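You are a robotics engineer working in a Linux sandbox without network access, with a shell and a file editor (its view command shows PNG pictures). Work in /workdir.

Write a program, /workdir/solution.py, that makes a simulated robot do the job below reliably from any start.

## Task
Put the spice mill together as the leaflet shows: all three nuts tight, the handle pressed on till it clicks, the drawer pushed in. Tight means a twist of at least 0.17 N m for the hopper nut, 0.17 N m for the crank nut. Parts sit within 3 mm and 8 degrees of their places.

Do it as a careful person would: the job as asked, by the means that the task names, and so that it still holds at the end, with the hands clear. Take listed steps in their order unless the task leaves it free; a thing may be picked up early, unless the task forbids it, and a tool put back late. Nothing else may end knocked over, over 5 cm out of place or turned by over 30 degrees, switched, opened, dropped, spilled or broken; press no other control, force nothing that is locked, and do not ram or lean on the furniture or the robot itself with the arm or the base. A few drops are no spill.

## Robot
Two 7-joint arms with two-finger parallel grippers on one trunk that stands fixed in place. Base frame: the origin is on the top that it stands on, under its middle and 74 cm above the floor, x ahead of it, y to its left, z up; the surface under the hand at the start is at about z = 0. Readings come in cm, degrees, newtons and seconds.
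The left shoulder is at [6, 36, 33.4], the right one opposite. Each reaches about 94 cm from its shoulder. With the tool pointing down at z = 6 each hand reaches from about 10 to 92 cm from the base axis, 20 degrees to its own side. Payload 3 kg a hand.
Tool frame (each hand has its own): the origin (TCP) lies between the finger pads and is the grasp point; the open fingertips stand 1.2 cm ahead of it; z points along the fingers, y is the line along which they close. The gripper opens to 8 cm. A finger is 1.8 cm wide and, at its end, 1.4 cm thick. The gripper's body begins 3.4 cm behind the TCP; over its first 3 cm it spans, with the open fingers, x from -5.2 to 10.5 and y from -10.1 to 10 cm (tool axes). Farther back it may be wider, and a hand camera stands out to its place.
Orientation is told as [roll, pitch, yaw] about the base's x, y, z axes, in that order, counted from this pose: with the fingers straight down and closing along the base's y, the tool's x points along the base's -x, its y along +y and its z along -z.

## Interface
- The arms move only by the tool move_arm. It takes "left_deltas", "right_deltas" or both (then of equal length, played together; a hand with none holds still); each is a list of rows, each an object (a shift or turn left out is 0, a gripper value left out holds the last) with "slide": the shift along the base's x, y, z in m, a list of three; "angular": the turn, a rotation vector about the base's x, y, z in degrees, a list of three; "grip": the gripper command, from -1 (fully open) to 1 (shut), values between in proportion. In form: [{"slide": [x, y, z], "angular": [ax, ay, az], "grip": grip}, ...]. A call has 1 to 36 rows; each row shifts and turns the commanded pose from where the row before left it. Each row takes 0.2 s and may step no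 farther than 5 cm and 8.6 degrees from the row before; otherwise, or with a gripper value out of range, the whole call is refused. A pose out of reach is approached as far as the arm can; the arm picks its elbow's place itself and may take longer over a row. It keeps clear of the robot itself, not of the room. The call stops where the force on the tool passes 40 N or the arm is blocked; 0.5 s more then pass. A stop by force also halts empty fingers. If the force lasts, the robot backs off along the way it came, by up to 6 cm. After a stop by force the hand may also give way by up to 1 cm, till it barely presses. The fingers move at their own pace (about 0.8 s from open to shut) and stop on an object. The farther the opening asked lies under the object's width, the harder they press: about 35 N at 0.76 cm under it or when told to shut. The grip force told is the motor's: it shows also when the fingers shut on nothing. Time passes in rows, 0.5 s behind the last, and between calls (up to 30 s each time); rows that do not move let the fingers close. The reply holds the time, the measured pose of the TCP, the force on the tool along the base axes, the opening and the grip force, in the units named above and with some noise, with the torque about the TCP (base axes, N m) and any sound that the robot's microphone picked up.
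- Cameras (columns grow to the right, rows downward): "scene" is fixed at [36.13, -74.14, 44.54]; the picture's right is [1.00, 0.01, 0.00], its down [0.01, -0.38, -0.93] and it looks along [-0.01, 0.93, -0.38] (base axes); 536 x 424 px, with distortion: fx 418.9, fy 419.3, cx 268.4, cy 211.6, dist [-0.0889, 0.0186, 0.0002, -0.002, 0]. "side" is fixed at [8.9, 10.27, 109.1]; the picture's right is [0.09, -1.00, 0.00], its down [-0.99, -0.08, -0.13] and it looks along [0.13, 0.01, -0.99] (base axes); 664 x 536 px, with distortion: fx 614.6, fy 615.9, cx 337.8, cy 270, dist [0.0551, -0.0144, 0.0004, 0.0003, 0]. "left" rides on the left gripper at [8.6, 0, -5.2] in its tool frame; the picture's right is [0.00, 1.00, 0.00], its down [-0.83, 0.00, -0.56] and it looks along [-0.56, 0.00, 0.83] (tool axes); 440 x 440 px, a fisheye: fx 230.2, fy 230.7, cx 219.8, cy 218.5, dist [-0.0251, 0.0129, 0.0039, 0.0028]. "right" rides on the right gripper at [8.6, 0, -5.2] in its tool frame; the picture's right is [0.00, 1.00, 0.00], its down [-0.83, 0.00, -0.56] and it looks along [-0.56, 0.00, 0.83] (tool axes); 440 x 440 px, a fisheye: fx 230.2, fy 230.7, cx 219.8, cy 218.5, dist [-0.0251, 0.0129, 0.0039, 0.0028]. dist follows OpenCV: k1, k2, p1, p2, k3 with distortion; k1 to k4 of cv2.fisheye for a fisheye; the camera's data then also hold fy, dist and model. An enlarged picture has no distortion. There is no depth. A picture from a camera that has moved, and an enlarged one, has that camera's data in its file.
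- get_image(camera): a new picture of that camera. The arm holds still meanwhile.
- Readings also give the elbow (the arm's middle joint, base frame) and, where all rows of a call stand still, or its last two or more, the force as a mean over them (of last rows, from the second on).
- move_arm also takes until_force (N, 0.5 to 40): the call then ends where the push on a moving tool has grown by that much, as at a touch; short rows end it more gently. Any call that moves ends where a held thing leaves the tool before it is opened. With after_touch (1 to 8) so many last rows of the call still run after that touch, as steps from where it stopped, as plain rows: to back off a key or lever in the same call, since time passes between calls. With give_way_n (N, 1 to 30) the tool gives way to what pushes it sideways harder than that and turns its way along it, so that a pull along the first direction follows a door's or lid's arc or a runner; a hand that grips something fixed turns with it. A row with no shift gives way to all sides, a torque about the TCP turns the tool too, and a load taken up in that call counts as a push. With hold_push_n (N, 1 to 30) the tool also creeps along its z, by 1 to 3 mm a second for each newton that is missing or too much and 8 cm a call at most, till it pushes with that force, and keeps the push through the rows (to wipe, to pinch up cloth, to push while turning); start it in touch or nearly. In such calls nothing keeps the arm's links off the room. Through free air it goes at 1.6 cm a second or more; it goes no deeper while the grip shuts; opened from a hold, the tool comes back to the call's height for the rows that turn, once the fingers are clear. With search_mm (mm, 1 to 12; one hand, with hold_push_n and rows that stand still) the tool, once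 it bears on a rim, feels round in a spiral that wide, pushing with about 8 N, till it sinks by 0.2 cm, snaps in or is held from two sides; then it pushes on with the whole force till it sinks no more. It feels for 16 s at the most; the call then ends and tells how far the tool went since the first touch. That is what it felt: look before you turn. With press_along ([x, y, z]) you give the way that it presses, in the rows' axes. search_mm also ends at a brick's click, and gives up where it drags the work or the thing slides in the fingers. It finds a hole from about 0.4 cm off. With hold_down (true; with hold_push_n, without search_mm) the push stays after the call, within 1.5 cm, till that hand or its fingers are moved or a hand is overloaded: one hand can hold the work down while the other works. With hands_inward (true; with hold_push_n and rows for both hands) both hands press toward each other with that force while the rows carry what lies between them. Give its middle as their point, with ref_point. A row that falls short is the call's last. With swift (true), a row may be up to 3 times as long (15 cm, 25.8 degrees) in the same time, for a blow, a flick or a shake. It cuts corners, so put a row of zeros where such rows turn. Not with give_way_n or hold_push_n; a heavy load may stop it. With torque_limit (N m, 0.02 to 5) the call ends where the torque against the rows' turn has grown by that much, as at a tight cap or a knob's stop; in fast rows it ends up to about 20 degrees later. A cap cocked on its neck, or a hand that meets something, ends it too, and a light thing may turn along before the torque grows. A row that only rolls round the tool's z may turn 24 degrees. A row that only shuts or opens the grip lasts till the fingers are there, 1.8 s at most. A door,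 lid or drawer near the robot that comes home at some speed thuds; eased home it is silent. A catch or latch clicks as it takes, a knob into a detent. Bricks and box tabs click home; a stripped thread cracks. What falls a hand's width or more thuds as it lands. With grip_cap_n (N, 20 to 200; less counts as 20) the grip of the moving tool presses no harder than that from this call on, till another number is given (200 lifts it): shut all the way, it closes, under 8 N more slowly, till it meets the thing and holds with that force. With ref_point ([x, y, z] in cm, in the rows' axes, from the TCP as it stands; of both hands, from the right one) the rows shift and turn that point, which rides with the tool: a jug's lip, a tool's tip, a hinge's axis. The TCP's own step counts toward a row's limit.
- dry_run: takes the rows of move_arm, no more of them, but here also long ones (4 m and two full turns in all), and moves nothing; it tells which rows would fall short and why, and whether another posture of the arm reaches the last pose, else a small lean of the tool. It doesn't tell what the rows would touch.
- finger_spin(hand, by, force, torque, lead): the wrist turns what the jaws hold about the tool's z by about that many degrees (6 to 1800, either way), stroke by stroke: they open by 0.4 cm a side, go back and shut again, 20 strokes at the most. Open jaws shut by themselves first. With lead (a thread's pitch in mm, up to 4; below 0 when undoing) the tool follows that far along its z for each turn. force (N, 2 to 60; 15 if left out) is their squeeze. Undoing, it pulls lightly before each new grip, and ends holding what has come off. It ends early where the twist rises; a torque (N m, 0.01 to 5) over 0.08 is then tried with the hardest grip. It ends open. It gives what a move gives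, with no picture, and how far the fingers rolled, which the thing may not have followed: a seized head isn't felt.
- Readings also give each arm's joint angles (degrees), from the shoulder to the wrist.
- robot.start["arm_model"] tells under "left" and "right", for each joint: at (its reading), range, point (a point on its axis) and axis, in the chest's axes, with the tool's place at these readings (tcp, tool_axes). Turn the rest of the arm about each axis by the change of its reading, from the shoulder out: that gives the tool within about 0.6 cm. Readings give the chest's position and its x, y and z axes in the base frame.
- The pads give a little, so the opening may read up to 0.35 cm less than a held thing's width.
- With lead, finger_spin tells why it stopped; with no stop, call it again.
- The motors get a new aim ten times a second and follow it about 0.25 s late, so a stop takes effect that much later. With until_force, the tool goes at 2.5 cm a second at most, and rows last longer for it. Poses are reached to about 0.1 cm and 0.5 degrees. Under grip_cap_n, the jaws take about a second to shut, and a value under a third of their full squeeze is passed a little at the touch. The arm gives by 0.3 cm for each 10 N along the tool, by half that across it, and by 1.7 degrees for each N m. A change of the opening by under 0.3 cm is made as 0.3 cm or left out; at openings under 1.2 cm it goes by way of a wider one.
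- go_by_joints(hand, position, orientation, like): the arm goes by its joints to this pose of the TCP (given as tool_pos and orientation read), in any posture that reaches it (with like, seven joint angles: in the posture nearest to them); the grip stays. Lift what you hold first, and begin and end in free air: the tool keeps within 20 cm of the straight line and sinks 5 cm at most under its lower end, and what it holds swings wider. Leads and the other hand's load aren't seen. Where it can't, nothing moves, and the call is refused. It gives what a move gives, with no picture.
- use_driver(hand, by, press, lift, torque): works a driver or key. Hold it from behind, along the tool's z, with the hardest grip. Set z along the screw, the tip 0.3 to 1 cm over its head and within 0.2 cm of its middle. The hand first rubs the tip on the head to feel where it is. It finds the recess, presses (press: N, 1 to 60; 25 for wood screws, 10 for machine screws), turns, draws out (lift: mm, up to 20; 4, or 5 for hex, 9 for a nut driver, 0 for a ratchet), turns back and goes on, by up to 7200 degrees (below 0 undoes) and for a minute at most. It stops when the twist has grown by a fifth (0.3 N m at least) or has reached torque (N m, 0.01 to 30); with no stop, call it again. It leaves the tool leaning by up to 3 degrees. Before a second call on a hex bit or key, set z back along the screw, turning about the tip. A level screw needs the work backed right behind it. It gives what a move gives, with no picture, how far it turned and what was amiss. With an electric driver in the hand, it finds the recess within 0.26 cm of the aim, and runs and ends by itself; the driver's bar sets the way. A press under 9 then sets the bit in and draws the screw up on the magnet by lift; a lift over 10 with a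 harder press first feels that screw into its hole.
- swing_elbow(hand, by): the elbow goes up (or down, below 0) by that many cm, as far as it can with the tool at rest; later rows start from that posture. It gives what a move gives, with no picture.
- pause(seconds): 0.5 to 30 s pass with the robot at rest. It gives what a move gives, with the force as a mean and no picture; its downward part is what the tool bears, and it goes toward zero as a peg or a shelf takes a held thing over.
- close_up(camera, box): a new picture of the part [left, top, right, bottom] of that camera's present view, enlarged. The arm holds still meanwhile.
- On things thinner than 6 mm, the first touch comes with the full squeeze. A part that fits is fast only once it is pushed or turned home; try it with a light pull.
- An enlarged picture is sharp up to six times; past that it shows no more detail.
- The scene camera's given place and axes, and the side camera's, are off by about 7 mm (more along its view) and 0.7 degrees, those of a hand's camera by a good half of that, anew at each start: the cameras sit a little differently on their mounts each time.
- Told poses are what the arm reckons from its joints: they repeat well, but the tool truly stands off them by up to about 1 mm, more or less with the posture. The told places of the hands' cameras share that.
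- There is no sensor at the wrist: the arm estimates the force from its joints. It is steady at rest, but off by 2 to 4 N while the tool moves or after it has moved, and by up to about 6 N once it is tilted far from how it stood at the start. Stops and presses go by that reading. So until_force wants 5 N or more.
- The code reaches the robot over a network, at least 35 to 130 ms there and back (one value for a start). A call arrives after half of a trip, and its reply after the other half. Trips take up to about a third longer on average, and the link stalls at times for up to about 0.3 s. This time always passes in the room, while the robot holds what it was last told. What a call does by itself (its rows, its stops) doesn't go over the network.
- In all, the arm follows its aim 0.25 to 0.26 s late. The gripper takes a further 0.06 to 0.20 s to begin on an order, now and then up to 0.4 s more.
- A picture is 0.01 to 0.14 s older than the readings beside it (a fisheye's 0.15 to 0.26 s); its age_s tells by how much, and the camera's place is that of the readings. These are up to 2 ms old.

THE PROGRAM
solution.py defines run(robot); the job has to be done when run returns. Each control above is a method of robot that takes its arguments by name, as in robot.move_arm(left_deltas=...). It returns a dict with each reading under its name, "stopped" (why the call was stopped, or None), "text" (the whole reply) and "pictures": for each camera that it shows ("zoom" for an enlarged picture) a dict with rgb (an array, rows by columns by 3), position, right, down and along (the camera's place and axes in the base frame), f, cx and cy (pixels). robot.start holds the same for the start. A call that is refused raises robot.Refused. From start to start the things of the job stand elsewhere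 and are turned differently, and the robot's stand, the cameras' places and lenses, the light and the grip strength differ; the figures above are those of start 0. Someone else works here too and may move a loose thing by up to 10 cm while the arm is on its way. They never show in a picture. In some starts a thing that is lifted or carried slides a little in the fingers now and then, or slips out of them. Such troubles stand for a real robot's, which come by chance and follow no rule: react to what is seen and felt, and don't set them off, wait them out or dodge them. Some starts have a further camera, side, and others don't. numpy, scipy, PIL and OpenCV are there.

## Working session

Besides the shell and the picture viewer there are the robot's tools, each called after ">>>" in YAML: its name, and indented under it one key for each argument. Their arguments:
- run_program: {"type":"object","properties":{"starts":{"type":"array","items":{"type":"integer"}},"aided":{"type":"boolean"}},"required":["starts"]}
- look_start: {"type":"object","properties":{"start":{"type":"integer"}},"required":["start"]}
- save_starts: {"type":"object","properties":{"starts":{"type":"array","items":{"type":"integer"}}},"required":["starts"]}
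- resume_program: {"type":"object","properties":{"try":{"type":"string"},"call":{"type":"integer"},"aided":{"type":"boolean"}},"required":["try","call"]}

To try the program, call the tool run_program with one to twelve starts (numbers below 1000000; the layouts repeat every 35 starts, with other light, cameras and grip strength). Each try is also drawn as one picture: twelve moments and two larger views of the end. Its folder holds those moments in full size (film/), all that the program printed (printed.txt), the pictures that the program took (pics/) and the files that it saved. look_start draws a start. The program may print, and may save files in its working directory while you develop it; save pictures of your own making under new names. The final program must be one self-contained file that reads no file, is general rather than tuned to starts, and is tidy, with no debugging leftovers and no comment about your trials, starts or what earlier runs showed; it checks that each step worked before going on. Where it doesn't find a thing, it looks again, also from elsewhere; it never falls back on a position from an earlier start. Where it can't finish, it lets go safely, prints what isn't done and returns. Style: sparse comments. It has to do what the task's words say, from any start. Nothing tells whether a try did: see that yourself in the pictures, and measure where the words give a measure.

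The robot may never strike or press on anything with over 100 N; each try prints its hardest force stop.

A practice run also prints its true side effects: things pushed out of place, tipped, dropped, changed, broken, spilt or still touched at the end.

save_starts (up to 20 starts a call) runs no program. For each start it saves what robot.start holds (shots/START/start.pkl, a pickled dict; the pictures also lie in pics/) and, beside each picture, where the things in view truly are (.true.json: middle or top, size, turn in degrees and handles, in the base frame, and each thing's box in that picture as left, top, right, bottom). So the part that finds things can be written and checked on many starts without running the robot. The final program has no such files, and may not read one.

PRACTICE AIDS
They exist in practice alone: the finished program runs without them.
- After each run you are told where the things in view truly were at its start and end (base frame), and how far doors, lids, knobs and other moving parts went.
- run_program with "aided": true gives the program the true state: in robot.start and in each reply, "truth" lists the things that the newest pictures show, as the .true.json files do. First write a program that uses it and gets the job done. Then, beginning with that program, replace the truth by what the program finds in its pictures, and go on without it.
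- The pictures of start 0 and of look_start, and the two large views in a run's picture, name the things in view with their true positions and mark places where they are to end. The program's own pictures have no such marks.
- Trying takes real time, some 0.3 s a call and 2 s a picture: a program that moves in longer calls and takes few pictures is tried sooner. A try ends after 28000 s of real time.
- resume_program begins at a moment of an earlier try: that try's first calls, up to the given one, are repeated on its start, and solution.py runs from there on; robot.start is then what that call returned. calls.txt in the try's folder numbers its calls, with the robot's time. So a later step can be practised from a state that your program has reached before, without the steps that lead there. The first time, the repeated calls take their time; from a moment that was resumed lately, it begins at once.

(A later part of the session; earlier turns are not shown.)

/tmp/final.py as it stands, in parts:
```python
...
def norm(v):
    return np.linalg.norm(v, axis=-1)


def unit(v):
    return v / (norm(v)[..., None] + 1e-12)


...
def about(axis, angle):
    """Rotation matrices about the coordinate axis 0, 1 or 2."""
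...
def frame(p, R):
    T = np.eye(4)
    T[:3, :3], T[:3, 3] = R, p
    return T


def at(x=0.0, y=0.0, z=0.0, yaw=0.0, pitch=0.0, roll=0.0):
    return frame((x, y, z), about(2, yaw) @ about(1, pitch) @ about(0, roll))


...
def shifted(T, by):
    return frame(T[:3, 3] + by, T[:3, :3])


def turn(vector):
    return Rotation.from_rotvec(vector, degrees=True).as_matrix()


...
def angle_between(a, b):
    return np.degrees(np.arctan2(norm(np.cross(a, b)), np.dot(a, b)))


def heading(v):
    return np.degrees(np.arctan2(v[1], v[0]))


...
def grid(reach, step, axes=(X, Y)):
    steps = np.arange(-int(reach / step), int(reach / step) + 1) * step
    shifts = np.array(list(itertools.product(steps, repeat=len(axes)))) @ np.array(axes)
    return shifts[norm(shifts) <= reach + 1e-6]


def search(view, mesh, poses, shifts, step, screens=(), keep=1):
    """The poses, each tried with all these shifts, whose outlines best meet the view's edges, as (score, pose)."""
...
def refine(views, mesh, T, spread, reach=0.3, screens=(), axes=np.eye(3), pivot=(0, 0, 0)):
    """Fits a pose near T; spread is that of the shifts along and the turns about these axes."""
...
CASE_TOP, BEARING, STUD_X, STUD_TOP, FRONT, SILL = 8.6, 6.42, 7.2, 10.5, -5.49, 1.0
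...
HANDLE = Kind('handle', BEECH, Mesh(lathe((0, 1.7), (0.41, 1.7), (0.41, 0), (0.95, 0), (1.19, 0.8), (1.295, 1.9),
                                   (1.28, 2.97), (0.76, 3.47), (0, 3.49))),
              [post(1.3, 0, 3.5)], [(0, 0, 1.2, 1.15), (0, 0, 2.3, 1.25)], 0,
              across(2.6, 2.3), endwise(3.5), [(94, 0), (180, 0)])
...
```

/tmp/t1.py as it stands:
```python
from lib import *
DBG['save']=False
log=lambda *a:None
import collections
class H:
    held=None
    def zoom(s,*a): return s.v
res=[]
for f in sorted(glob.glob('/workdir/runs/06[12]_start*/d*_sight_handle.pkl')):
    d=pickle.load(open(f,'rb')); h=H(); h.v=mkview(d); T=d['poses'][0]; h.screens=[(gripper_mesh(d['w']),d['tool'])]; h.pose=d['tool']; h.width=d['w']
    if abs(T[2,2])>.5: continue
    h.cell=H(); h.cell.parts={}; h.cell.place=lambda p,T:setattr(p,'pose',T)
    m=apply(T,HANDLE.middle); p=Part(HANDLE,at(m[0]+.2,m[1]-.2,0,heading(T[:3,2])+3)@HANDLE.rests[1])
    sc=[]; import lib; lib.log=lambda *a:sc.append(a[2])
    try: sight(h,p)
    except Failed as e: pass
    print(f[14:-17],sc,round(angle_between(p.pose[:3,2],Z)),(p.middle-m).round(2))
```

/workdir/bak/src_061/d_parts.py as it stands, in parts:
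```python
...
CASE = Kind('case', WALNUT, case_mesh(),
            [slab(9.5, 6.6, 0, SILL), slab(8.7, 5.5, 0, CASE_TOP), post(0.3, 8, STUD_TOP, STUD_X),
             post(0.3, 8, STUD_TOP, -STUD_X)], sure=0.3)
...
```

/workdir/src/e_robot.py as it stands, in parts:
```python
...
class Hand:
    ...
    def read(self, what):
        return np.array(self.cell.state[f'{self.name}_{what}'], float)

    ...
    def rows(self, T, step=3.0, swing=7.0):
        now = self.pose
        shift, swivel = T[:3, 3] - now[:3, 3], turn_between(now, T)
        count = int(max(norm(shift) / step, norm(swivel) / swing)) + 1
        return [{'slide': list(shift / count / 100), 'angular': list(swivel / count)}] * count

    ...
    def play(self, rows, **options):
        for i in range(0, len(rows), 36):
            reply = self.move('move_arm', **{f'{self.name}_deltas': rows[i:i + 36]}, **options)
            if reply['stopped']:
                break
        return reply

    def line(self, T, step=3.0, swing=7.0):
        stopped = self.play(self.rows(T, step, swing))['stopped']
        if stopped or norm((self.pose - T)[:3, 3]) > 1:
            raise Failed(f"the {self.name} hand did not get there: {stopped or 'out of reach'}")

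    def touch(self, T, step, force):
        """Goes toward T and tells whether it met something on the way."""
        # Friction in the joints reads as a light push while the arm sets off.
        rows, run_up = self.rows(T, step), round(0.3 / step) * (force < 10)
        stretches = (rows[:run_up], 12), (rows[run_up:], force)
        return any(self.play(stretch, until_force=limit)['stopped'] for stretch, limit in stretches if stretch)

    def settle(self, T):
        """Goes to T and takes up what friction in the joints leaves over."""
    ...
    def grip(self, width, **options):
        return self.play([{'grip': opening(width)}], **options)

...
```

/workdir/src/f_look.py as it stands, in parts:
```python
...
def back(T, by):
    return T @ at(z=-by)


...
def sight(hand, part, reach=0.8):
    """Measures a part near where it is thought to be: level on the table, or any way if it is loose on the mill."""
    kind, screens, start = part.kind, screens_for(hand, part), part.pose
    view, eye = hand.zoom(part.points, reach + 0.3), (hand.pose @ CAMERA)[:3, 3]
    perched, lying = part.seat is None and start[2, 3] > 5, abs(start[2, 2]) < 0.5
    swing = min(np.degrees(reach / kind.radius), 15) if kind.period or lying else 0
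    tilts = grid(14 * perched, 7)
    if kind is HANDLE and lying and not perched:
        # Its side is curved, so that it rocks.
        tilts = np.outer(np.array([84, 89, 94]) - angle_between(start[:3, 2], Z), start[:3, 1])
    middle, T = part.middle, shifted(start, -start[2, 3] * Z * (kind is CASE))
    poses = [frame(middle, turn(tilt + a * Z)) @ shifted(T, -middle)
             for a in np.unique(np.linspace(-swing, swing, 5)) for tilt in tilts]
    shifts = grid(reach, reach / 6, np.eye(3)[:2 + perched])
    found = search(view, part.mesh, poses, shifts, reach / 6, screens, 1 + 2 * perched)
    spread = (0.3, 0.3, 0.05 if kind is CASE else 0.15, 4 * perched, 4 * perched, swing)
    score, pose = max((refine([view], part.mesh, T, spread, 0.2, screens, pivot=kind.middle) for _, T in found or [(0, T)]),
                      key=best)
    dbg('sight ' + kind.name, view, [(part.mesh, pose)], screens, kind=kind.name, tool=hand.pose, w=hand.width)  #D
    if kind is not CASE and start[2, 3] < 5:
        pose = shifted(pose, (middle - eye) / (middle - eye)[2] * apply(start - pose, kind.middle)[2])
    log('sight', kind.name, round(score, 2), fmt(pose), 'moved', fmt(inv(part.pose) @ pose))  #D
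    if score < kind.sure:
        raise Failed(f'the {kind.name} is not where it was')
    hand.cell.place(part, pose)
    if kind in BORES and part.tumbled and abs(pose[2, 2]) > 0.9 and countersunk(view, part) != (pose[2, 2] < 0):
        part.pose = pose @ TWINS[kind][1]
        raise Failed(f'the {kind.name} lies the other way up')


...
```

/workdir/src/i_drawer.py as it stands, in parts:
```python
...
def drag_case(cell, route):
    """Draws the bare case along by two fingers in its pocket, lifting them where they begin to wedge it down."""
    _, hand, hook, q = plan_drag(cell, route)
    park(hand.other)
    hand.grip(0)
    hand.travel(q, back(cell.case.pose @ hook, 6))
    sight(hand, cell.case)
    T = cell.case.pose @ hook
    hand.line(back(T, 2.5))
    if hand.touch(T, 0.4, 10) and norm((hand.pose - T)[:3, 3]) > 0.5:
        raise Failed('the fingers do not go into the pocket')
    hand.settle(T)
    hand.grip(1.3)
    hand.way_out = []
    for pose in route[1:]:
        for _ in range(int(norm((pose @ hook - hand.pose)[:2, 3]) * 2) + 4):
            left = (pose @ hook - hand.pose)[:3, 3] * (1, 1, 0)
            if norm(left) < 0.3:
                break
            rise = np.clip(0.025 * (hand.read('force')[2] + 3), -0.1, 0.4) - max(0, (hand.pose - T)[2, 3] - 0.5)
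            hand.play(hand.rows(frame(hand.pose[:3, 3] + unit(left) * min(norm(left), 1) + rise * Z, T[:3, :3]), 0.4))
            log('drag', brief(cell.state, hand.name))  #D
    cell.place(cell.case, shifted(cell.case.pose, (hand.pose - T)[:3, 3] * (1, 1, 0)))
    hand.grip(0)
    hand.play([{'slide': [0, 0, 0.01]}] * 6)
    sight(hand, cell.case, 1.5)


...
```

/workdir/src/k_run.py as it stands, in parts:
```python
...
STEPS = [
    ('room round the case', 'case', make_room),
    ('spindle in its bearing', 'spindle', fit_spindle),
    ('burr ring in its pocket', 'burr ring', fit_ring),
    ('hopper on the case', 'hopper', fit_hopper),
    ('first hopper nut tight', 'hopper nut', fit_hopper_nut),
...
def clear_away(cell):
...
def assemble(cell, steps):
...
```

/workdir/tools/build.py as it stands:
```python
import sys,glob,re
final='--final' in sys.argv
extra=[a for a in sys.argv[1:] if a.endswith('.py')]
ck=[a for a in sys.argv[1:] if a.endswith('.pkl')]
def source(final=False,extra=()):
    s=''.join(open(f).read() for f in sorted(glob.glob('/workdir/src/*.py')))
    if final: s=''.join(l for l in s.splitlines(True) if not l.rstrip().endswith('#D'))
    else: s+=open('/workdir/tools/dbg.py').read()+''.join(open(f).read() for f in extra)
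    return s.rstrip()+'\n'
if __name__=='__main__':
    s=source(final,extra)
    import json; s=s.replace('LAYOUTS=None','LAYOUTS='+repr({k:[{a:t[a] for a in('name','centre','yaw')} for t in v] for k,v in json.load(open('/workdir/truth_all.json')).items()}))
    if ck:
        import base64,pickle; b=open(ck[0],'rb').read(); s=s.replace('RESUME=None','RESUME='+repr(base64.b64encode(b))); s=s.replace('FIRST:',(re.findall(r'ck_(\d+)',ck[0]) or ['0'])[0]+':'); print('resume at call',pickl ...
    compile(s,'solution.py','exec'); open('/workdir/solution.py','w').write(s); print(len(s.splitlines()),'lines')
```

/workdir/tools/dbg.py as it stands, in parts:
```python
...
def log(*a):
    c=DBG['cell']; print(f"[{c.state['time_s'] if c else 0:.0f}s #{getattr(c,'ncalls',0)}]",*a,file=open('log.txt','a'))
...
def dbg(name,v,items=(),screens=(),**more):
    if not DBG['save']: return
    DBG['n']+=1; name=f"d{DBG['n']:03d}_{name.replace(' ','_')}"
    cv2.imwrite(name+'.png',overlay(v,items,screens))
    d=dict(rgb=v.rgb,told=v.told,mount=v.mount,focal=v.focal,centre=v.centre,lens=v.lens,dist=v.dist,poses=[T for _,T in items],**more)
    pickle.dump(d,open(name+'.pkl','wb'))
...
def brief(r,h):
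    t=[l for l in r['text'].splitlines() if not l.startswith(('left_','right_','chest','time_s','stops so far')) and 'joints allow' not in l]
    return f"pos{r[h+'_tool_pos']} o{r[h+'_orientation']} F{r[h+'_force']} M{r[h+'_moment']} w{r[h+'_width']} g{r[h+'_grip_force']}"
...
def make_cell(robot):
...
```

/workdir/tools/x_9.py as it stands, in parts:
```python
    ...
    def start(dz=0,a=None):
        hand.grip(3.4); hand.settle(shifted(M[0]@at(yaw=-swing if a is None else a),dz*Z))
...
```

```bash
cd /workdir; cat > /tmp/e1.py <<'EOF'
S='/workdir/src/'
def s(f,a,b):
    t=open(S+f).read(); assert t.count(a)==1,(f,a,t.count(a)); open(S+f,'w').write(t.replace(a,b))
s('f_look.py','''    tilts = grid(14 * perched, 7)
    if kind is HANDLE and lying and not perched:
        # Its side is curved, so that it rocks.
        tilts = np.outer(np.array([84, 89, 94]) - angle_between(start[:3, 2], Z), start[:3, 1])
''','''    tilts = grid(14 * perched, 7)
    if kind is HANDLE and lying and not perched:
        # Its side is curved, so that it rocks.
        tilts = np.outer(np.array([84, 89, 94]) - angle_between(start[:3, 2], Z), start[:3, 1])
    rocks = len(tilts) > 1
''')
s('f_look.py','screens, 1 + 2 * perched)','screens, 1 + 2 * rocks)')
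s('f_look.py','4 * perched, 4 * perched, swing)','4 * rocks, 4 * rocks, swing)')
EOF
python3 /tmp/e1.py; cd tools; sed -i 's/,(p.middle-m).round(2))/,(p.middle-m).round(2),round(p.pose[2,1],2))/; s/sc.append(a\[2\])/sc.append(float(a[2]))/' /tmp/t1.py; OMP_NUM_THREADS=1 PYTHONPATH=.:$PYTHONPATH python3 /tmp/t1.py
```

```text
061_start13/d098 [0.75] 94 [0.04 0.01 0.04] 0.01
061_start76/d102 [0.69] 94 [0. 0. 0.] 0.0
061_start78/d100 [0.66] 94 [ 0.02 -0.   -0.04] -0.03
061_start78/d103 [0.8] 94 [-0.01 -0.01 -0.01] -0.03
061_start79/d104 [0.74] 93 [ 0.   -0.01 -0.03] 0.09
061_start80/d100 [0.71] 95 [-0.01  0.01 -0.11] 0.01
061_start80/d107 [0.72] 92 [ 0.   -0.01  0.02] -0.01
061_start84/d106 [0.68] 93 [ 0.05  0.01 -0.05] 0.01
061_start88/d100 [0.71] 94 [ 0.    0.   -0.03] -0.02
061_start88/d103 [0.82] 94 [-0.02 -0.04 -0.02] -0.01
061_start89/d097 [0.75] 94 [0.01 0.02 0.01] -0.02
061_start89/d100 [0.73] 93 [ 0.07 -0.    0.04] -0.0
061_start90/d096 [0.73] 93 [ 0.01 -0.    0.02] -0.03
061_start91/d103 [0.77] 94 [ 0.04  0.01 -0.05] 0.02
061_start91/d106 [0.64] 93 [ 0.07 -0.04  0.06] 0.01
062_start105/d102 [0.77] 91 [ 0.03 -0.02 -0.02] -0.01
062_start106/d119 [0.75] 95 [ 0.    0.01 -0.03] -0.04
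062_start106/d122 [0.75] 94 [-0.06  0.    0.07] -0.03
062_start108/d027 [0.71] 95 [0.06 0.01 0.06] -0.03
062_start108/d117 [0.71] 93 [-0.01  0.02  0.03] -0.04
062_start116/d107 [0.7] 94 [ 0.   -0.   -0.05] -0.03
062_start116/d110 [0.68] 83 [ 0.44  0.01 -0.16] -0.03
062_start116/d116 [0.7] 83 [ 0.45  0.   -0.18] -0.03
062_start116/d122 [0.71] 82 [ 0.46  0.01 -0.17] 0.03
062_start120/d120 [0.76] 92 [ 0.03 -0.   -0.03] 0.0
062_start127/d106 [0.81] 92 [-0.    0.05 -0.05] 0.0
062_start127/d109 [0.76] 82 [-0.51  0.33  0.  ] -0.01
062_start127/d115 [0.74] 82 [-0.53  0.33 -0.02] -0.01
062_start127/d121 [0.74] 82 [-0.57  0.35 -0.04] -0.01
062_start127/d127 [0.75] 82 [-0.55  0.34 -0.02] -0.01
062_start127/d133 [0.74] 82 [-0.59  0.37 -0.04] -0.02
062_start127/d139 [0.75] 82 [-0.53  0.34 -0.02] 0.01
062_start127/d145 [0.74] 75 [-0.27  0.06 -0.01] -0.01
062_start127/d152 [0.74] 82 [-0.53  0.33 -0.  ] -0.0
062_start127/d158 [0.73] 75 [-0.22  0.04  0.01] -0.01
062_start127/d165 [0.77] 79 [-0.03  0.02  0.02] 0.02
062_start131/d113 [0.81] 92 [ 0.   -0.    0.01] 0.05
062_start134/d112 [0.78] 92 [0.   0.   0.01] -0.03
062_start136/d101 [0.72] 95 [-0.01  0.    0.02] 0.01
062_start136/d104 [0.82] 93 [ 0.05 -0.02  0.06] 0.02
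062_start137/d094 [0.73] 93 [ 0.08  0.   -0.06] -0.04
```

```bash
cd /workdir; cat > /tmp/e1.py <<'EOF'
S='/workdir/src/'
def s(f,a,b):
    t=open(S+f).read(); assert t.count(a)==1,(f,a,t.count(a)); open(S+f,'w').write(t.replace(a,b))
s('d_parts.py','(84, 0)','(83, 0)')
t=open(S+'f_look.py').read()
i=t.index('    tilts = grid(14 * perched, 7)'); j=t.index("    dbg('sight '")
t=t[:i]+'''    # The handle's side is curved, so that it rocks when it lies.
    rocks = perched or (lying and kind is HANDLE)
    tilts = grid(14 * perched, 7)
    if rocks and not perched:
        tilts = np.outer(np.array([83, 88, 94]) - angle_between(start[:3, 2], Z), start[:3, 1])
    middle, T = part.middle, shifted(start, -start[2, 3] * Z * (kind is CASE))
    poses = [frame(middle, turn(tilt + a * Z)) @ shifted(T, -middle)
             for a in np.unique(np.linspace(-swing, swing, 5)) for tilt in tilts]
    shifts = grid(reach, reach / 6, np.eye(3)[:2 + perched])
    found = search(view, part.mesh, poses, shifts, reach / 6, screens, 1 + 2 * rocks) or [(0, T)]
    spread, axes = (0.3, 0.3, 0.05 if kind is CASE else 0.15, 4 * rocks, 4 * perched, swing), about(2, heading(start[:3, 1]))
    score, pose = max((refine([view], part.mesh, T, spread, 0.2, screens, axes, kind.middle) for _, T in found), key=best)
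'''+t[j:]
open(S+'f_look.py','w').write(t)
EOF
python3 /tmp/e1.py; cd tools; OMP_NUM_THREADS=1 PYTHONPATH=.:$PYTHONPATH python3 /tmp/t1.py | awk '{print $2,$3,$NF}' | tr '\n' ';'; cd ..; sed -n '/^def sight/,/^def showing/p' src/f_look.py; grep -n "" runs/062_start108/log.txt | sed -n 36,39p | cut -c1-120; grep -n "go_by_joints\|close_up" runs/062_start108/calls.txt | sed -n '50,70p' | cut -c1-100
```

```text
[0.75] 94 -0.0;[0.7] 94 0.0;[0.65] 95 -0.0;[0.8] 93 -0.0;[0.74] 93 -0.0;[0.71] 95 -0.0;[0.72] 92 0.0;[0.68] 93 -0.0;[0.71] 94 -0.0;[0.82] 93 -0.0;[0.74] 94 -0.0;[0.74] 93 -0.0;[0.71] 93 0.0;[0.77] 95 -0.0;[0.64] 93 -0.0;[0.77] 91 0.0;[0.74] 95 -0.0;[0.74] 94 -0.0;[0.71] 95 -0.0;[0.71] 93 -0.0;[0.7] 93 -0.0;[0.68] 82 0.0;[0.69] 82 0.01;[0.71] 82 0.01;[0.76] 92 -0.0;[0.82] 92 -0.0;[0.75] 82 0.0;[0.74] 82 0.0;[0.74] 82 0.0;[0.74] 82 0.0;[0.74] 82 0.0;[0.75] 82 0.0;[0.78] 82 0.01;[0.74] 82 0.0;[0.73] 79 0.0;[0.77] 79 0.02;[0.8] 92 0.0;[0.78] 92 -0.0;[0.71] 94 -0.0;[0.82] 93 -0.0;[0.73] 92 -0.0;def sight(hand, part, reach=0.8):
    """Measures a part near where it is thought to be: level on the table, or any way if it is loose on the mill."""
    kind, screens, start = part.kind, screens_for(hand, part), part.pose
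    view, eye = hand.zoom(part.points, reach + 0.3), (hand.pose @ CAMERA)[:3, 3]
    perched, lying = part.seat is None and start[2, 3] > 5, abs(start[2, 2]) < 0.5
    swing = min(np.degrees(reach / kind.radius), 15) if kind.period or lying else 0
    # The handle's side is curved, so that it rocks when it lies.
    rocks = perched or (lying and kind is HANDLE)
    tilts = grid(14 * perched, 7)
    if rocks and not perched:
        tilts = np.outer(np.array([83, 88, 94]) - angle_between(start[:3, 2], Z), start[:3, 1])
    middle, T = part.middle, shifted(start, -start[2, 3] * Z * (kind is CASE))
    poses = [frame(middle, turn(tilt + a * Z)) @ shifted(T, -middle)
             for a in np.unique(np.linspace(-swing, swing, 5)) for tilt in tilts]
    shifts = grid(reach, reach / 6, np.eye(3)[:2 + perched])
    found = search(view, part.mesh, poses, shifts, reach / 6, screens, 1 + 2 * rocks) or [(0, T)]
    spread, axes = (0.3, 0.3, 0.05 if kind is CASE else 0.15, 4 * rocks, 4 * perched, swing), about(2, heading(start[:3, 1]))
    score, pose = max((refine([view], part.mesh, T, spread, 0.2, screens, axes, kind.middle) for _, T in found), key=best)
    dbg('sight ' + kind.name, view, [(part.mesh, pose)], screens, kind=kind.name, tool=hand.pose, w=hand.width)  #D
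    if kind is not CASE and start[2, 3] < 5:
        pose = shifted(pose, (middle - eye) / (middle - eye)[2] * apply(start - pose, kind.middle)[2])
    log('sight', kind.name, round(score, 2), fmt(pose), 'moved', fmt(inv(part.pose) @ pose))  #D
    if score < kind.sure:
        raise Failed(f'the {kind.name} is not where it was')
    hand.cell.place(part, pose)
    if kind in BORES and part.tumbled and abs(pose[2, 2]) > 0.9 and countersunk(view, part) != (pose[2, 2] < 0):
        part.pose = pose @ TWINS[kind][1]
        raise Failed(f'the {kind.name} lies the other way up')


def showing(hand, part, T):
36:[185s #117] put pos[45.65, -33.5, 1.56] o[-0.1, -6.6, 120.3] F[0.4, -0.2, 1.6] M[-0.04, 0.15, 0.1] w2.46 g32.2
37:[188s #119] room [[19.0, 3.0], [27.0, 5.0]] []
38:[201s #124] sight case 0.79 [19.    2.76 -0.02] ypr[75.1  0.   0. ] moved [ 0.03 -0.09  0.04] ypr[0.3 0.  0. ]
39:[207s #129] drag pos[19.52, 2.92, 8.56] o[0.4, 0.1, 44.9] F[-13.6, -2.8, 0.4] M[-0.01, -0.22, -0.09] w1.18 g0.2
80:80 125.2 s close_up
89:89 135.4 s close_up
90:90 137.5 s go_by_joints
92:92 138.6 s close_up
98:98 159.5 s go_by_joints
100:100 162.9 s go_by_joints
101:101 165.1 s go_by_joints
103:103 166.2 s close_up
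111:111 175.8 s close_up
112:112 178.4 s go_by_joints
114:114 179.5 s close_up
121:121 197.6 s go_by_joints
122:122 200.1 s go_by_joints
124:124 201.2 s close_up
152:152 232.9 s close_up
153:153 240.7 s go_by_joints
154:154 242.4 s go_by_joints
156:156 246.2 s go_by_joints
157:157 247.9 s go_by_joints
159:159 249.0 s close_up
176:176 267.2 s close_up
```

```bash
cd /workdir; cat > tools/x_11.py <<'EOF'

def run(robot):
    cell=make_cell(robot); hand=cell.hands[1]
    T=hand.pose@at(z=6); T=frame(np.array([19.0,2.76,CASE_TOP-.15]),T[:3,:3]); hand.line(back(T,2.5)); hand.touch(T,.4,10); hand.settle(T); hand.grip(1.3)
    way=unit(np.array([8,2,0.]))
    for k in range(5):
        r=hand.play([{'slide':list(.001*way)}]*12,until_force=7); log('contact',r['stopped'] and r['stopped'][:40],brief(cell.state,hand.name))
        r=hand.play([{'slide':list(.001*way+.001*Z)}]*2); log('lift',r['stopped'] and r['stopped'][:40],brief(cell.state,hand.name))
        for i in range(6):
            r=hand.play([{'slide':list(.0033*way+.0005*Z)}]*3); log('drag',r['stopped'] and r['stopped'][:40],brief(cell.state,hand.name))
            if r['stopped'] or (hand.pose-T)[2,3]>.65: break
        p=hand.pose[:3,3]-.4*way; hand.line(frame(p,T[:3,:3])); p[2]=T[2,3]; hand.line(frame(p,T[:3,:3]))
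        if (hand.pose-T)[0,3]>12: break
EOF
python3 tools/build.py tools/x_11.py runs/062_start108/ck_cal.pkl 2>&1 | tail -2
```

```text
resume at call 76
2638 lines
```

>>> resume_program:
  try: "062_start108"
  call: 124

```text
start 108: the program ran to its end; ended at 238 s after 34 calls; force stops 5, the hardest at 40 N; side effects: sm case is still touched; picture: runs/063_start108/film.png
truly, at the start (base frame, cm): spice mill case middle [18.9, 2.8, 5.3], turned 75.0 degrees; burr spindle middle [48.2, 19.4, 6.2], turned -78.0 degrees; burr ring middle [41.9, 2.1, 1.2], turned -160.0 degrees; mill hopper middle [24.8, 43.8, 2.3], turned -104.0 degrees; spindle collar middle [31.3, 19.4, 0.6], turned -54.0 degrees; mill crank middle [5.3, -11.5, 1.2], turned -70.0 degrees; mill drawer middle [31.4, -18.2, 1.9], turned 3.0 degrees; hopper nut middle [31.7, 13.2, 0.7], turned 16.0 degrees; hopper nut middle [43.5, 10.1, 0.7], turned -13.0 degrees; crank nut middle [40.2, -24.0, 1.0], turned -168.0 degrees; crank handle middle [33.9, -1.0, 1.3], turned -168.0 degrees; mill leaflet middle [63.9, 7.8, 13.3], turned -92.0 degrees; spindle holder middle [48.2, 19.4, 0.9], turned -78.0 degrees
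truly, at the end (base frame, cm): spice mill case middle [21.5, 2.7, 5.3], turned 77.0 degrees; burr spindle middle [48.2, 19.4, 6.2], turned -78.0 degrees; burr ring middle [41.9, 2.1, 1.2], turned -160.0 degrees; mill hopper middle [24.8, 43.8, 2.3], turned -104.0 degrees; spindle collar middle [31.3, 19.4, 0.6], turned -54.0 degrees; mill crank middle [5.3, -11.5, 1.2], turned -70.0 degrees; mill drawer middle [31.4, -18.2, 1.9], turned 3.0 degrees; hopper nut middle [33.9, 30.1, 0.7], turned 21.0 degrees; hopper nut middle [43.5, 10.1, 0.7], turned -13.0 degrees; crank nut middle [40.2, -24.0, 1.0], turned -168.0 degrees; crank handle middle [46.0, -33.9, 1.3], turned 55.0 degrees; spindle holder middle [48.2, 19.4, 0.9], turned -78.0 degrees; mill leaflet middle [63.9, 7.8, 13.3], turned -92.0 degrees
```

```bash
cd /workdir; grep -v says runs/063_start108/log.txt | cut -c1-190
```

```text
[210s #85] contact stopped in row 5 (right hand): the force pos[19.08, 2.83, 8.45] o[0.4, -0.2, 44.9] F[-3.6, 0.5, 0.6] M[0.11, -0.24, -0.06] w1.26 g0.1
[211s #86] lift None pos[19.11, 2.8, 8.45] o[0.5, -0.1, 45.0] F[-8.7, 1.7, -2.2] M[0.13, -0.21, -0.11] w1.2 g0.1
[212s #87] drag stopped in row 3 (right hand): the force pos[19.56, 2.89, 8.68] o[0.4, 0.1, 44.9] F[-3.4, 0.9, 1.5] M[-0.06, -0.34, -0.05] w1.26 g0.0
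[216s #90] contact stopped in row 8 (right hand): the force pos[19.53, 2.88, 8.5] o[0.4, 0.1, 44.9] F[-1.2, -0.3, 0.3] M[0.06, 0.02, 0.06] w1.28 g0.0
[217s #91] lift None pos[19.56, 2.85, 8.5] o[0.5, 0.3, 44.9] F[-6.0, 1.6, -3.3] M[0.05, 0.15, 0.03] w1.22 g0.1
[218s #92] drag stopped in row 3 (right hand): the force pos[19.94, 2.87, 8.55] o[0.3, 0.4, 44.7] F[-2.5, -0.8, 1.6] M[0.18, -0.14, -0.04] w1.26 g0.1
[222s #95] contact stopped in row 7 (right hand): the force pos[19.93, 2.89, 8.45] o[0.1, -0.1, 44.7] F[-2.5, -0.2, 1.6] M[-0.02, -0.16, -0.08] w1.3 g0.0
[222s #96] lift None pos[19.96, 2.86, 8.46] o[0.2, 0.1, 44.8] F[-6.8, 0.7, -3.2] M[0.11, 0.03, -0.13] w1.22 g0.1
[224s #97] drag stopped in row 3 (right hand): the force pos[20.63, 2.94, 8.68] o[0.1, 0.2, 44.7] F[-1.2, -0.5, 1.9] M[-0.08, -0.03, -0.02] w1.23 g0.1
[228s #100] contact stopped in row 9 (right hand): the force pos[20.58, 2.94, 8.37] o[0.0, -0.3, 45.0] F[-1.8, -1.3, 0.6] M[0.1, -0.13, 0.1] w1.28 g0.0
[228s #101] lift None pos[20.62, 2.92, 8.39] o[0.1, -0.1, 45.0] F[-6.7, 0.0, -2.9] M[0.2, 0.0, 0.06] w1.22 g0.1
[230s #102] drag None pos[21.43, 2.94, 8.62] o[0.1, 0.1, 45.0] F[-10.3, -5.4, -0.7] M[0.18, 0.08, 0.09] w1.22 g0.1
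[231s #103] drag stopped in row 2 (right hand): the force pos[21.48, 2.96, 8.67] o[0.1, 0.2, 45.0] F[-1.4, -0.3, 0.1] M[0.04, -0.07, 0.02] w1.23 g0.0
[235s #106] contact stopped in row 9 (right hand): the force pos[21.45, 2.95, 8.45] o[-0.1, -0.3, 45.1] F[0.3, 0.3, 1.5] M[-0.03, 0.11, 0.18] w1.25 g0.0
[236s #107] lift None pos[21.47, 2.95, 8.47] o[0.1, -0.1, 45.2] F[-6.2, 0.9, -3.5] M[0.09, 0.04, 0.13] w1.22 g0.0
[237s #108] drag stopped in row 3 (right hand): the force pos[21.88, 2.99, 8.66] o[0.1, 0.2, 45.1] F[-0.7, -1.4, 1.4] M[-0.08, -0.01, -0.04] w1.22 g0.0
```

```bash
cd /workdir; cat > tools/x_11.py <<'EOF'

def run(robot):
    cell=make_cell(robot); hand=cell.hands[1]
    T=hand.pose@at(z=6); T=frame(np.array([19.0,2.76,CASE_TOP-.15]),T[:3,:3]); hand.line(back(T,2.5)); hand.touch(T,.4,10); hand.settle(T); hand.grip(1.3)
    way=unit(np.array([8,2,0.]))
    for name,step,n,up,g in (('slow',.06,30,0.05,1.3),('slow',.06,30,0.05,1.3),('fast',1,2,0.05,1.3),('fast',1,2,0.05,1.3),('steep',.2,5,.7,1.3),('steep',.2,5,.7,1.3),('shut',.33,6,0.05,0),('shut',.33,6,0.05,0),('shut',.33,6,0.05,0)):
        hand.grip(g)
        r=hand.play([{'slide':list(step/100*(way+up*Z))}]*n); log(name,r['stopped'] and r['stopped'][:40],brief(cell.state,hand.name))
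        if (hand.pose-T)[2,3]>.4:
            p=hand.pose[:3,3]-.3*way; hand.line(frame(p,T[:3,:3])); p[2]=T[2,3]; hand.line(frame(p,T[:3,:3]))
EOF
python3 tools/build.py tools/x_11.py runs/062_start108/ck_cal.pkl 2>&1 | tail -1
```

```text
2635 lines
```

>>> resume_program:
  try: "062_start108"
  call: 124

```text
start 108: the program ran to its end; ended at 236 s after 28 calls; force stops 7, the hardest at 40 N; side effects: none; picture: runs/064_start108/film.png
truly, at the start (base frame, cm): spice mill case middle [18.9, 2.8, 5.3], turned 75.0 degrees; burr spindle middle [48.2, 19.4, 6.2], turned -78.0 degrees; burr ring middle [41.9, 2.1, 1.2], turned -160.0 degrees; mill hopper middle [24.8, 43.8, 2.3], turned -104.0 degrees; spindle collar middle [31.3, 19.4, 0.6], turned -54.0 degrees; mill crank middle [5.3, -11.5, 1.2], turned -70.0 degrees; mill drawer middle [31.4, -18.2, 1.9], turned 3.0 degrees; hopper nut middle [31.7, 13.2, 0.7], turned 16.0 degrees; hopper nut middle [43.5, 10.1, 0.7], turned -13.0 degrees; crank nut middle [40.2, -24.0, 1.0], turned -168.0 degrees; crank handle middle [33.9, -1.0, 1.3], turned -168.0 degrees; mill leaflet middle [63.9, 7.8, 13.3], turned -92.0 degrees; spindle holder middle [48.2, 19.4, 0.9], turned -78.0 degrees
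truly, at the end (base frame, cm): spice mill case middle [22.5, 3.0, 5.3], turned 77.0 degrees; burr spindle middle [48.2, 19.4, 6.2], turned -78.0 degrees; burr ring middle [41.9, 2.1, 1.2], turned -160.0 degrees; mill hopper middle [24.8, 43.8, 2.3], turned -104.0 degrees; spindle collar middle [31.3, 19.4, 0.6], turned -54.0 degrees; mill crank middle [5.3, -11.5, 1.2], turned -70.0 degrees; mill drawer middle [31.4, -18.2, 1.9], turned 3.0 degrees; hopper nut middle [33.9, 30.1, 0.7], turned 21.0 degrees; hopper nut middle [43.5, 10.1, 0.7], turned -13.0 degrees; crank nut middle [40.2, -24.0, 1.0], turned -168.0 degrees; crank handle middle [46.0, -33.9, 1.3], turned 55.0 degrees; spindle holder middle [48.2, 19.4, 0.9], turned -78.0 degrees; mill leaflet middle [63.9, 7.8, 13.3], turned -92.0 degrees
```

```bash
cd /workdir; grep -v says runs/064_start108/log.txt | cut -c1-190
```

```text
[212s #82] slow stopped in row 26 (right hand): the forc pos[20.05, 2.91, 8.56] o[0.1, 0.2, 44.5] F[-4.3, -0.8, 1.1] M[0.14, -0.29, -0.07] w1.26 g0.2
[216s #84] slow stopped in row 15 (right hand): the forc pos[20.41, 2.87, 8.59] o[0.0, 0.5, 44.4] F[-4.1, -0.2, 0.3] M[0.09, -0.41, 0.08] w1.22 g0.0
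[218s #86] fast stopped in row 2 (right hand): the force pos[20.59, 2.86, 8.69] o[-0.1, 0.7, 44.4] F[-1.0, 0.0, 1.2] M[0.2, -0.16, 0.01] w1.28 g0.1
[220s #88] fast stopped in row 2 (right hand): the force pos[21.3, 3.0, 8.71] o[-0.1, 1.2, 44.6] F[-2.6, -1.4, 2.3] M[-0.07, -0.12, 0.07] w1.2 g0.0
[222s #90] steep None pos[21.87, 3.05, 9.13] o[0.0, 1.6, 44.7] F[-9.3, -3.9, -3.7] M[0.09, 0.19, -0.05] w1.23 g0.1
[226s #94] steep None pos[22.31, 3.18, 9.07] o[0.1, 0.0, 45.0] F[-10.2, -7.9, 0.2] M[-0.16, -0.12, 0.14] w1.22 g0.0
[230s #98] shut stopped in row 5 (right hand): the force pos[22.76, 3.31, 8.76] o[0.0, 0.1, 44.8] F[-1.9, -1.5, 1.6] M[0.08, 0.01, 0.18] w0.0 g0.0
[232s #100] shut stopped in row 4 (right hand): the force pos[22.83, 3.27, 8.73] o[0.0, 0.4, 44.9] F[-2.9, -3.0, 1.5] M[0.29, -0.07, 0.09] w0.0 g0.0
[234s #102] shut stopped in row 4 (right hand): the force pos[23.13, 3.32, 8.89] o[-0.1, 0.7, 44.8] F[-1.7, -0.7, 1.3] M[-0.02, -0.07, 0.04] w0.0 g0.1
```

```bash
cd /workdir; cat > /tmp/e1.py <<'EOF'
S='/workdir/src/'
def s(f,a,b):
    t=open(S+f).read(); assert t.count(a)==1,(f,a,t.count(a)); open(S+f,'w').write(t.replace(a,b))
s('i_drawer.py','''by two fingers in its pocket, lifting them where they begin to wedge it down."""''','''by two fingers in its pocket, in rising strokes: a level pull would wedge it down."""''')
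s('i_drawer.py','''            rise = np.clip(0.025 * (hand.read('force')[2] + 3), -0.1, 0.4) - max(0, (hand.pose - T)[2, 3] - 0.5)
            hand.play(hand.rows(frame(hand.pose[:3, 3] + unit(left) * min(norm(left), 1) + rise * Z, T[:3, :3]), 0.4))
            log('drag', brief(cell.state, hand.name))  #D
''','''            way, low = unit(left), frame((*hand.pose[:2, 3], T[2, 3]), T[:3, :3])
            stroke = 5 * [0.24 * way + 0.16 * Z] + [0 * way, -0.4 * way, 0 * way, -0.8 * Z]
            hand.play(hand.rows(low) + [{'slide': list(shift / 100)} for shift in stroke])
            log('drag', brief(cell.state, hand.name))  #D
''')
s('i_drawer.py','''            if norm(left) < 0.3:''','''            if norm(left) < 0.5:''')
EOF
python3 /tmp/e1.py; cat > tools/x_12.py <<'EOF'

def run(robot):
    cell=make_cell(robot); assemble(cell,STEPS[:1]); clear_away(cell)
EOF
python3 tools/build.py tools/x_12.py runs/062_start108/ck_cal.pkl 2>&1 | tail -2; grep "CHECKPOINT cal" runs/062_start{116,120,134,106}/log.txt
```

```text
resume at call 76
2629 lines
runs/062_start116/log.txt:[77s #56] CHECKPOINT cal
runs/062_start120/log.txt:[100s #71] CHECKPOINT cal
runs/062_start134/log.txt:[102s #72] CHECKPOINT cal
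runs/062_start106/log.txt:[94s #72] CHECKPOINT cal
```

>>> resume_program:
  try: "062_start108"
  call: 76

```text
start 108: the program ran to its end; ended at 239 s after 77 calls; force stops 9, the hardest at 40 N; side effects: none; picture: runs/065_start108/film.png
truly, at the start (base frame, cm): spice mill case middle [18.9, 2.8, 5.3], turned 75.0 degrees; burr spindle middle [48.2, 19.4, 6.2], turned -78.0 degrees; burr ring middle [41.9, 2.1, 1.2], turned -160.0 degrees; mill hopper middle [24.8, 43.8, 2.3], turned -104.0 degrees; spindle collar middle [31.3, 19.4, 0.6], turned -54.0 degrees; mill crank middle [5.3, -11.5, 1.2], turned -70.0 degrees; mill drawer middle [31.4, -18.2, 1.9], turned 3.0 degrees; hopper nut middle [31.7, 13.2, 0.7], turned 16.0 degrees; hopper nut middle [43.5, 10.1, 0.7], turned -13.0 degrees; crank nut middle [40.2, -24.0, 1.0], turned -168.0 degrees; crank handle middle [33.9, -1.0, 1.3], turned -168.0 degrees; mill leaflet middle [63.9, 7.8, 13.3], turned -92.0 degrees; spindle holder middle [48.2, 19.4, 0.9], turned -78.0 degrees
truly, at the end (base frame, cm): spice mill case middle [26.1, 4.3, 5.3], turned 77.0 degrees; burr spindle middle [48.2, 19.4, 6.2], turned -78.0 degrees; burr ring middle [41.9, 2.1, 1.2], turned -160.0 degrees; mill hopper middle [24.8, 43.8, 2.3], turned -104.0 degrees; spindle collar middle [31.3, 19.4, 0.6], turned -54.0 degrees; mill crank middle [5.3, -11.5, 1.2], turned -70.0 degrees; mill drawer middle [31.4, -18.2, 1.9], turned 3.0 degrees; hopper nut middle [33.9, 30.1, 0.7], turned 17.0 degrees; hopper nut middle [43.5, 10.1, 0.7], turned -13.0 degrees; crank nut middle [40.2, -24.0, 1.0], turned -168.0 degrees; crank handle middle [45.9, -34.6, 1.3], turned -71.0 degrees
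```

```bash
cd /workdir; sed -n '/room \[\[19.0, 3.0\], \[27.0, 5.0\]\] \[\]/,$p' runs/065_start108/log.txt | cut -c1-150
```

```text
[179s #117] room [[19.0, 3.0], [27.0, 5.0]] []
[189s #121] sight case 0.78 [19.01  2.76 -0.02] ypr[75.  0.  0.] moved [ 0.02 -0.1   0.04] ypr[0.3 0.  0. ]
[200s #130] drag pos[19.74, 2.91, 8.53] o[0.5, -0.1, 45.2] F[-0.1, -1.9, 2.7] M[0.08, -0.02, 0.18] w1.3 g0.0
[202s #131] drag pos[20.44, 3.05, 8.43] o[-0.2, 0.2, 45.1] F[-3.8, -5.2, 8.4] M[0.08, -0.11, 0.23] w1.28 g0.1
[204s #132] move_arm says ['stopped in row 7 (right hand): the force on the tool passed its limit at 40 N (the readings are from after the stop); the 
[204s #132] drag pos[21.02, 3.2, 8.76] o[0.1, 0.2, 45.0] F[-0.7, -1.4, 1.9] M[0.11, -0.14, -0.05] w1.3 g0.2
[206s #133] move_arm says ['stopped in row 5 (right hand): the force on the tool passed its limit at 40 N (the readings are from after the stop); the 
[206s #133] drag pos[21.18, 3.2, 8.6] o[0.0, 0.2, 45.2] F[-1.5, -3.1, 1.3] M[0.11, -0.23, -0.05] w1.25 g0.0
[208s #134] drag pos[21.87, 3.37, 8.56] o[0.1, 0.2, 45.4] F[-0.3, -5.8, 6.4] M[0.06, 0.11, 0.2] w1.26 g0.1
[210s #135] move_arm says ['stopped in row 6 (right hand): the force on the tool passed its limit at 40 N (the readings are from after the stop); the 
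[210s #135] drag pos[22.33, 3.44, 8.65] o[0.1, 0.1, 45.1] F[-0.9, -1.2, 1.3] M[0.18, -0.04, 0.08] w1.22 g0.0
[212s #136] move_arm says ['stopped in row 7 (right hand): the force on the tool passed its limit at 40 N (the readings are from after the stop); the 
[212s #136] drag pos[22.87, 3.49, 8.84] o[0.2, 0.5, 45.3] F[-1.9, -0.6, 1.7] M[0.07, -0.16, 0.05] w1.22 g0.1
[214s #137] drag pos[23.59, 3.69, 8.58] o[0.1, 0.0, 45.1] F[-3.5, -2.4, 6.1] M[-0.12, -0.06, 0.25] w1.26 g0.0
[216s #138] move_arm says ['stopped in row 5 (right hand): the force on the tool passed its limit at 40 N (the readings are from after the stop); the 
[216s #138] drag pos[23.72, 3.71, 8.52] o[0.0, 0.4, 45.3] F[-3.4, -0.9, 2.1] M[-0.02, -0.24, 0.12] w1.23 g0.0
[218s #139] move_arm says ['stopped in row 7 (right hand): the force on the tool passed its limit at 40 N (the readings are from after the stop); the 
[218s #139] drag pos[24.29, 3.82, 8.82] o[0.0, 0.3, 45.3] F[-1.7, -2.9, -0.2] M[0.29, -0.19, -0.05] w1.22 g0.0
[219s #140] move_arm says ['stopped in row 5 (right hand): the force on the tool passed its limit at 40 N (the readings are from after the stop); the 
[219s #140] drag pos[24.44, 3.83, 8.67] o[-0.2, 0.2, 45.3] F[-2.3, -0.4, 2.4] M[-0.07, -0.32, 0.05] w1.22 g0.0
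[221s #141] move_arm says ['stopped in row 7 (right hand): the force on the tool passed its limit at 40 N (the readings are from after the stop); the 
[221s #141] drag pos[24.96, 3.95, 8.86] o[0.0, 0.5, 45.5] F[-3.4, -1.9, 1.8] M[-0.01, -0.43, -0.06] w1.22 g0.2
[223s #142] drag pos[25.62, 4.17, 8.6] o[-0.1, 0.0, 45.1] F[-3.8, -4.6, 9.0] M[-0.07, 0.26, 0.21] w1.25 g0.0
[226s #143] drag pos[26.38, 4.54, 8.42] o[-0.1, 0.0, 45.1] F[-4.0, -4.9, 8.3] M[0.14, -0.12, 0.33] w1.26 g0.0
[227s #144] move_arm says ['stopped in row 5 (right hand): the force on the tool passed its limit at 40 N (the readings are from after the stop); the 
[227s #144] drag pos[26.47, 4.59, 8.5] o[0.0, 0.3, 45.3] F[-2.1, -0.6, 1.0] M[-0.18, -0.1, -0.01] w1.25 g0.0
[231s #148] sight case 0.78 [26.23  4.32 -0.01] ypr[76.8  0.   0. ] moved [-0.32  0.16  0.01] ypr[1.7 0.  0. ]
[233s #149] CHECKPOINT 14
```

```bash
cd /workdir; grep -l "grip(\(2\|3\|8\))" tools/x_*.py; ls tools; grep -n "def case_mesh" -A22 src/d_parts.py
```

```text
tools/x_cal.py
all.sh
base.py
build.py
bundle.py
dbg.py
dims.py
ed.py
fake.py
kin.py
lg.sh
lib.py
log.txt
m.py
map.py
mont.py
ov_arm.py
t_a.py
t_b.py
t_cal.py
t_case.py
t_col.py
t_d.py
t_find.py
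t_find2.py
t_find3.py
t_fing.py
t_g.py
t_level.py
t_plan.py
t_r.py
t_room.py
t_w.py
x_0.py
x_1.py
x_10.py
x_11.py
x_12.py
x_2.py
x_3.py
x_4.py
x_5.py
x_6.py
x_7.py
x_8.py
x_9.py
x_cal.py
x_explore.py
13:def case_mesh():
14-    corner = heading((8.65, -FRONT))
15-    angles = np.sort(np.r_[0:360:10, corner, 180 - corner, 180 + corner, 360 - corner])
16-    body = polygon(angles, [(0, 8.65), (90, -FRONT), (180, 8.65), (270, -FRONT)])
17-    pocket, bore = regular(angles, 6, 2.15), 1.7 * unit(body)
18-    wood = stack((0.9 * body, SILL), (body, SILL), (body, CASE_TOP), (pocket * 1.043, CASE_TOP),
19-                 (pocket, CASE_TOP - 0.1), (pocket, 6.9), (bore, 6.9), (bore, 5.5))
20-    studs = [lathe((0.3, CASE_TOP), (0.3, STUD_TOP - 0.1), (0.22, STUD_TOP), (0, STUD_TOP), x=x, count=16)
21-             for x in (STUD_X, -STUD_X)]
22-    return Mesh(prism(oblong(9.49, 6.6, 0.3), 0.2, 0.8), wood, prism(oblong(2.5, 0.81), 5.6, BEARING), *studs,
23-                marks=[lifted(circle(0.48), BEARING), lifted(pocket, CASE_TOP - 0.1),
24-                       on_front(4.28, SILL, 4.55), on_front(4.0, 4.95, 6.55)])
25-
26-
27-def hopper_mesh():
28-    quarter = np.array([(8.7, 0.84), (8.62, 1.13), (8.42, 1.38), (8.16, 1.53), (2.9, 2.85)])
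29-    half = np.r_[quarter, quarter[::-1] * (-1, 1)]
30-    holes = [lifted(circle(0.36, x, 16), 0.47) for x in (STUD_X, -STUD_X)]
31-    bowl = lathe((2.85, 0.47), (2.76, 0.47), (3.6, 4.5), (3.3, 4.5), (2.46, 0.47))
32-    return Mesh(prism(np.r_[half, -half], 0, 0.47), bowl,
33-                marks=[lifted(oblong(3.18, 0.9), 4.5), lifted(circle(0.55), 4.5), *holes])
34-
35-
```

```bash
cd /workdir; cat > tools/x_11.py <<'EOF'

def run(robot):
    cell=make_cell(robot); hand=cell.hands[1]
    T=hand.pose@at(z=6); T=frame(np.array([19.0,2.76,CASE_TOP-.15]),T[:3,:3]); hand.line(back(T,2.5)); hand.touch(T,.4,10); hand.settle(T)
    hand.grip(3); hand.play([{}]*3); log('spread',brief(cell.state,hand.name))
    way=unit(np.array([8,2,0.]))
    for k in range(3):
        hand.play([{'slide':[0,0,.0015]},{},{}]); log('lift',brief(cell.state,hand.name))
    for k in range(5):
        r=hand.play([{'slide':list(.0033*way)}]*6); log('drag',r['stopped'] and r['stopped'][:40],brief(cell.state,hand.name))
    hand.grip(0); hand.play([{'slide': [0, 0, 0.01]}] * 6)
EOF
python3 tools/build.py tools/x_11.py runs/062_start108/ck_cal.pkl 2>&1 | tail -1
```

```text
2637 lines
```

>>> resume_program:
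  try: "062_start108"
  call: 124

```text
start 108: the program ran to its end; ended at 224 s after 15 calls; force stops 5, the hardest at 40 N; side effects: none; picture: runs/066_start108/film.png
truly, at the start (base frame, cm): spice mill case middle [18.9, 2.8, 5.3], turned 75.0 degrees; burr spindle middle [48.2, 19.4, 6.2], turned -78.0 degrees; burr ring middle [41.9, 2.1, 1.2], turned -160.0 degrees; mill hopper middle [24.8, 43.8, 2.3], turned -104.0 degrees; spindle collar middle [31.3, 19.4, 0.6], turned -54.0 degrees; mill crank middle [5.3, -11.5, 1.2], turned -70.0 degrees; mill drawer middle [31.4, -18.2, 1.9], turned 3.0 degrees; hopper nut middle [31.7, 13.2, 0.7], turned 16.0 degrees; hopper nut middle [43.5, 10.1, 0.7], turned -13.0 degrees; crank nut middle [40.2, -24.0, 1.0], turned -168.0 degrees; crank handle middle [33.9, -1.0, 1.3], turned -168.0 degrees; mill leaflet middle [63.9, 7.8, 13.3], turned -92.0 degrees; spindle holder middle [48.2, 19.4, 0.9], turned -78.0 degrees
truly, at the end (base frame, cm): spice mill case middle [20.7, 3.1, 5.3], turned 74.0 degrees; burr spindle middle [48.2, 19.4, 6.2], turned -78.0 degrees; burr ring middle [41.9, 2.1, 1.2], turned -160.0 degrees; mill hopper middle [24.8, 43.8, 2.3], turned -104.0 degrees; spindle collar middle [31.3, 19.4, 0.6], turned -54.0 degrees; mill crank middle [5.3, -11.5, 1.2], turned -70.0 degrees; mill drawer middle [31.4, -18.2, 1.9], turned 3.0 degrees; hopper nut middle [33.9, 30.1, 0.7], turned 21.0 degrees; hopper nut middle [43.5, 10.1, 0.7], turned -13.0 degrees; crank nut middle [40.2, -24.0, 1.0], turned -168.0 degrees; crank handle middle [46.0, -33.9, 1.3], turned 55.0 degrees; spindle holder middle [48.2, 19.4, 0.9], turned -78.0 degrees; mill leaflet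 middle [63.9, 7.8, 13.3], turned -92.0 degrees
```

```bash
cd /workdir; grep -v says runs/066_start108/log.txt | cut -c1-190
```

```text
[212s #81] spread pos[18.96, 2.78, 8.48] o[-0.3, -0.2, 44.9] F[-2.8, 1.7, 0.9] M[0.28, -0.37, 0.09] w1.46 g0.1
[213s #82] lift pos[18.96, 2.78, 8.48] o[-0.3, -0.3, 44.9] F[0.5, 1.2, -4.7] M[0.7, 0.31, 0.22] w1.46 g0.1
[214s #83] lift pos[18.95, 2.76, 8.48] o[-0.3, -0.2, 44.9] F[-1.1, 2.7, -10.3] M[0.42, -0.71, 0.01] w1.46 g0.1
[215s #84] lift pos[18.92, 2.71, 8.49] o[-0.3, -0.2, 45.0] F[-0.7, -0.5, -8.0] M[0.15, -0.65, 0.07] w1.46 g0.1
[216s #85] drag stopped in row 6 (right hand): the force pos[20.12, 3.01, 8.45] o[0.1, 0.1, 44.7] F[-5.6, -7.1, -1.8] M[0.07, -0.02, 0.18] w1.46 g0.0
[218s #86] drag stopped in row 4 (right hand): the force pos[20.43, 3.09, 8.44] o[0.1, 0.1, 44.6] F[-5.2, -5.5, 0.2] M[-0.1, -0.23, 0.08] w1.46 g0.0
[219s #87] drag stopped in row 3 (right hand): the force pos[20.58, 3.13, 8.43] o[0.1, 0.1, 44.5] F[-3.2, -3.2, -1.8] M[-0.31, -0.76, -0.04] w1.46 g0.1
[220s #88] drag stopped in row 3 (right hand): the force pos[20.64, 3.17, 8.43] o[0.0, 0.1, 44.5] F[-6.4, -5.3, -0.1] M[0.0, -0.34, 0.03] w1.46 g0.0
[221s #89] drag stopped in row 3 (right hand): the force pos[20.79, 3.19, 8.42] o[0.0, 0.1, 44.5] F[-5.3, -4.0, 1.3] M[-0.11, -0.34, -0.04] w1.46 g0.1
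```

```bash
cd /workdir; cat > tools/x_11.py <<'EOF'

def run(robot):
    cell=make_cell(robot); hand=cell.hands[1]
    T=hand.pose@at(z=6); T=frame(np.array([19.0,2.76,CASE_TOP-.25]),T[:3,:3]); hand.line(back(T,2.5)); hand.touch(T,.4,10); hand.settle(T)
    hand.grip(4); hand.play([{}]*3); log('spread',brief(cell.state,hand.name))
    way=unit(np.array([8,2,0.]))
    for k in range(4):
        hand.play([{'slide':[0,0,.0015]}]*2+[{},{}]); log('lift',brief(cell.state,hand.name))
    for k in range(4):
        r=hand.play([{'slide':list(.0033*way)}]*6); log('drag',r['stopped'] and r['stopped'][:40],brief(cell.state,hand.name))
    hand.grip(0); hand.play([{'slide': [0, 0, 0.01]}] * 6)
EOF
python3 tools/build.py tools/x_11.py runs/062_start108/ck_cal.pkl 2>&1 | tail -1
```

```text
2637 lines
```

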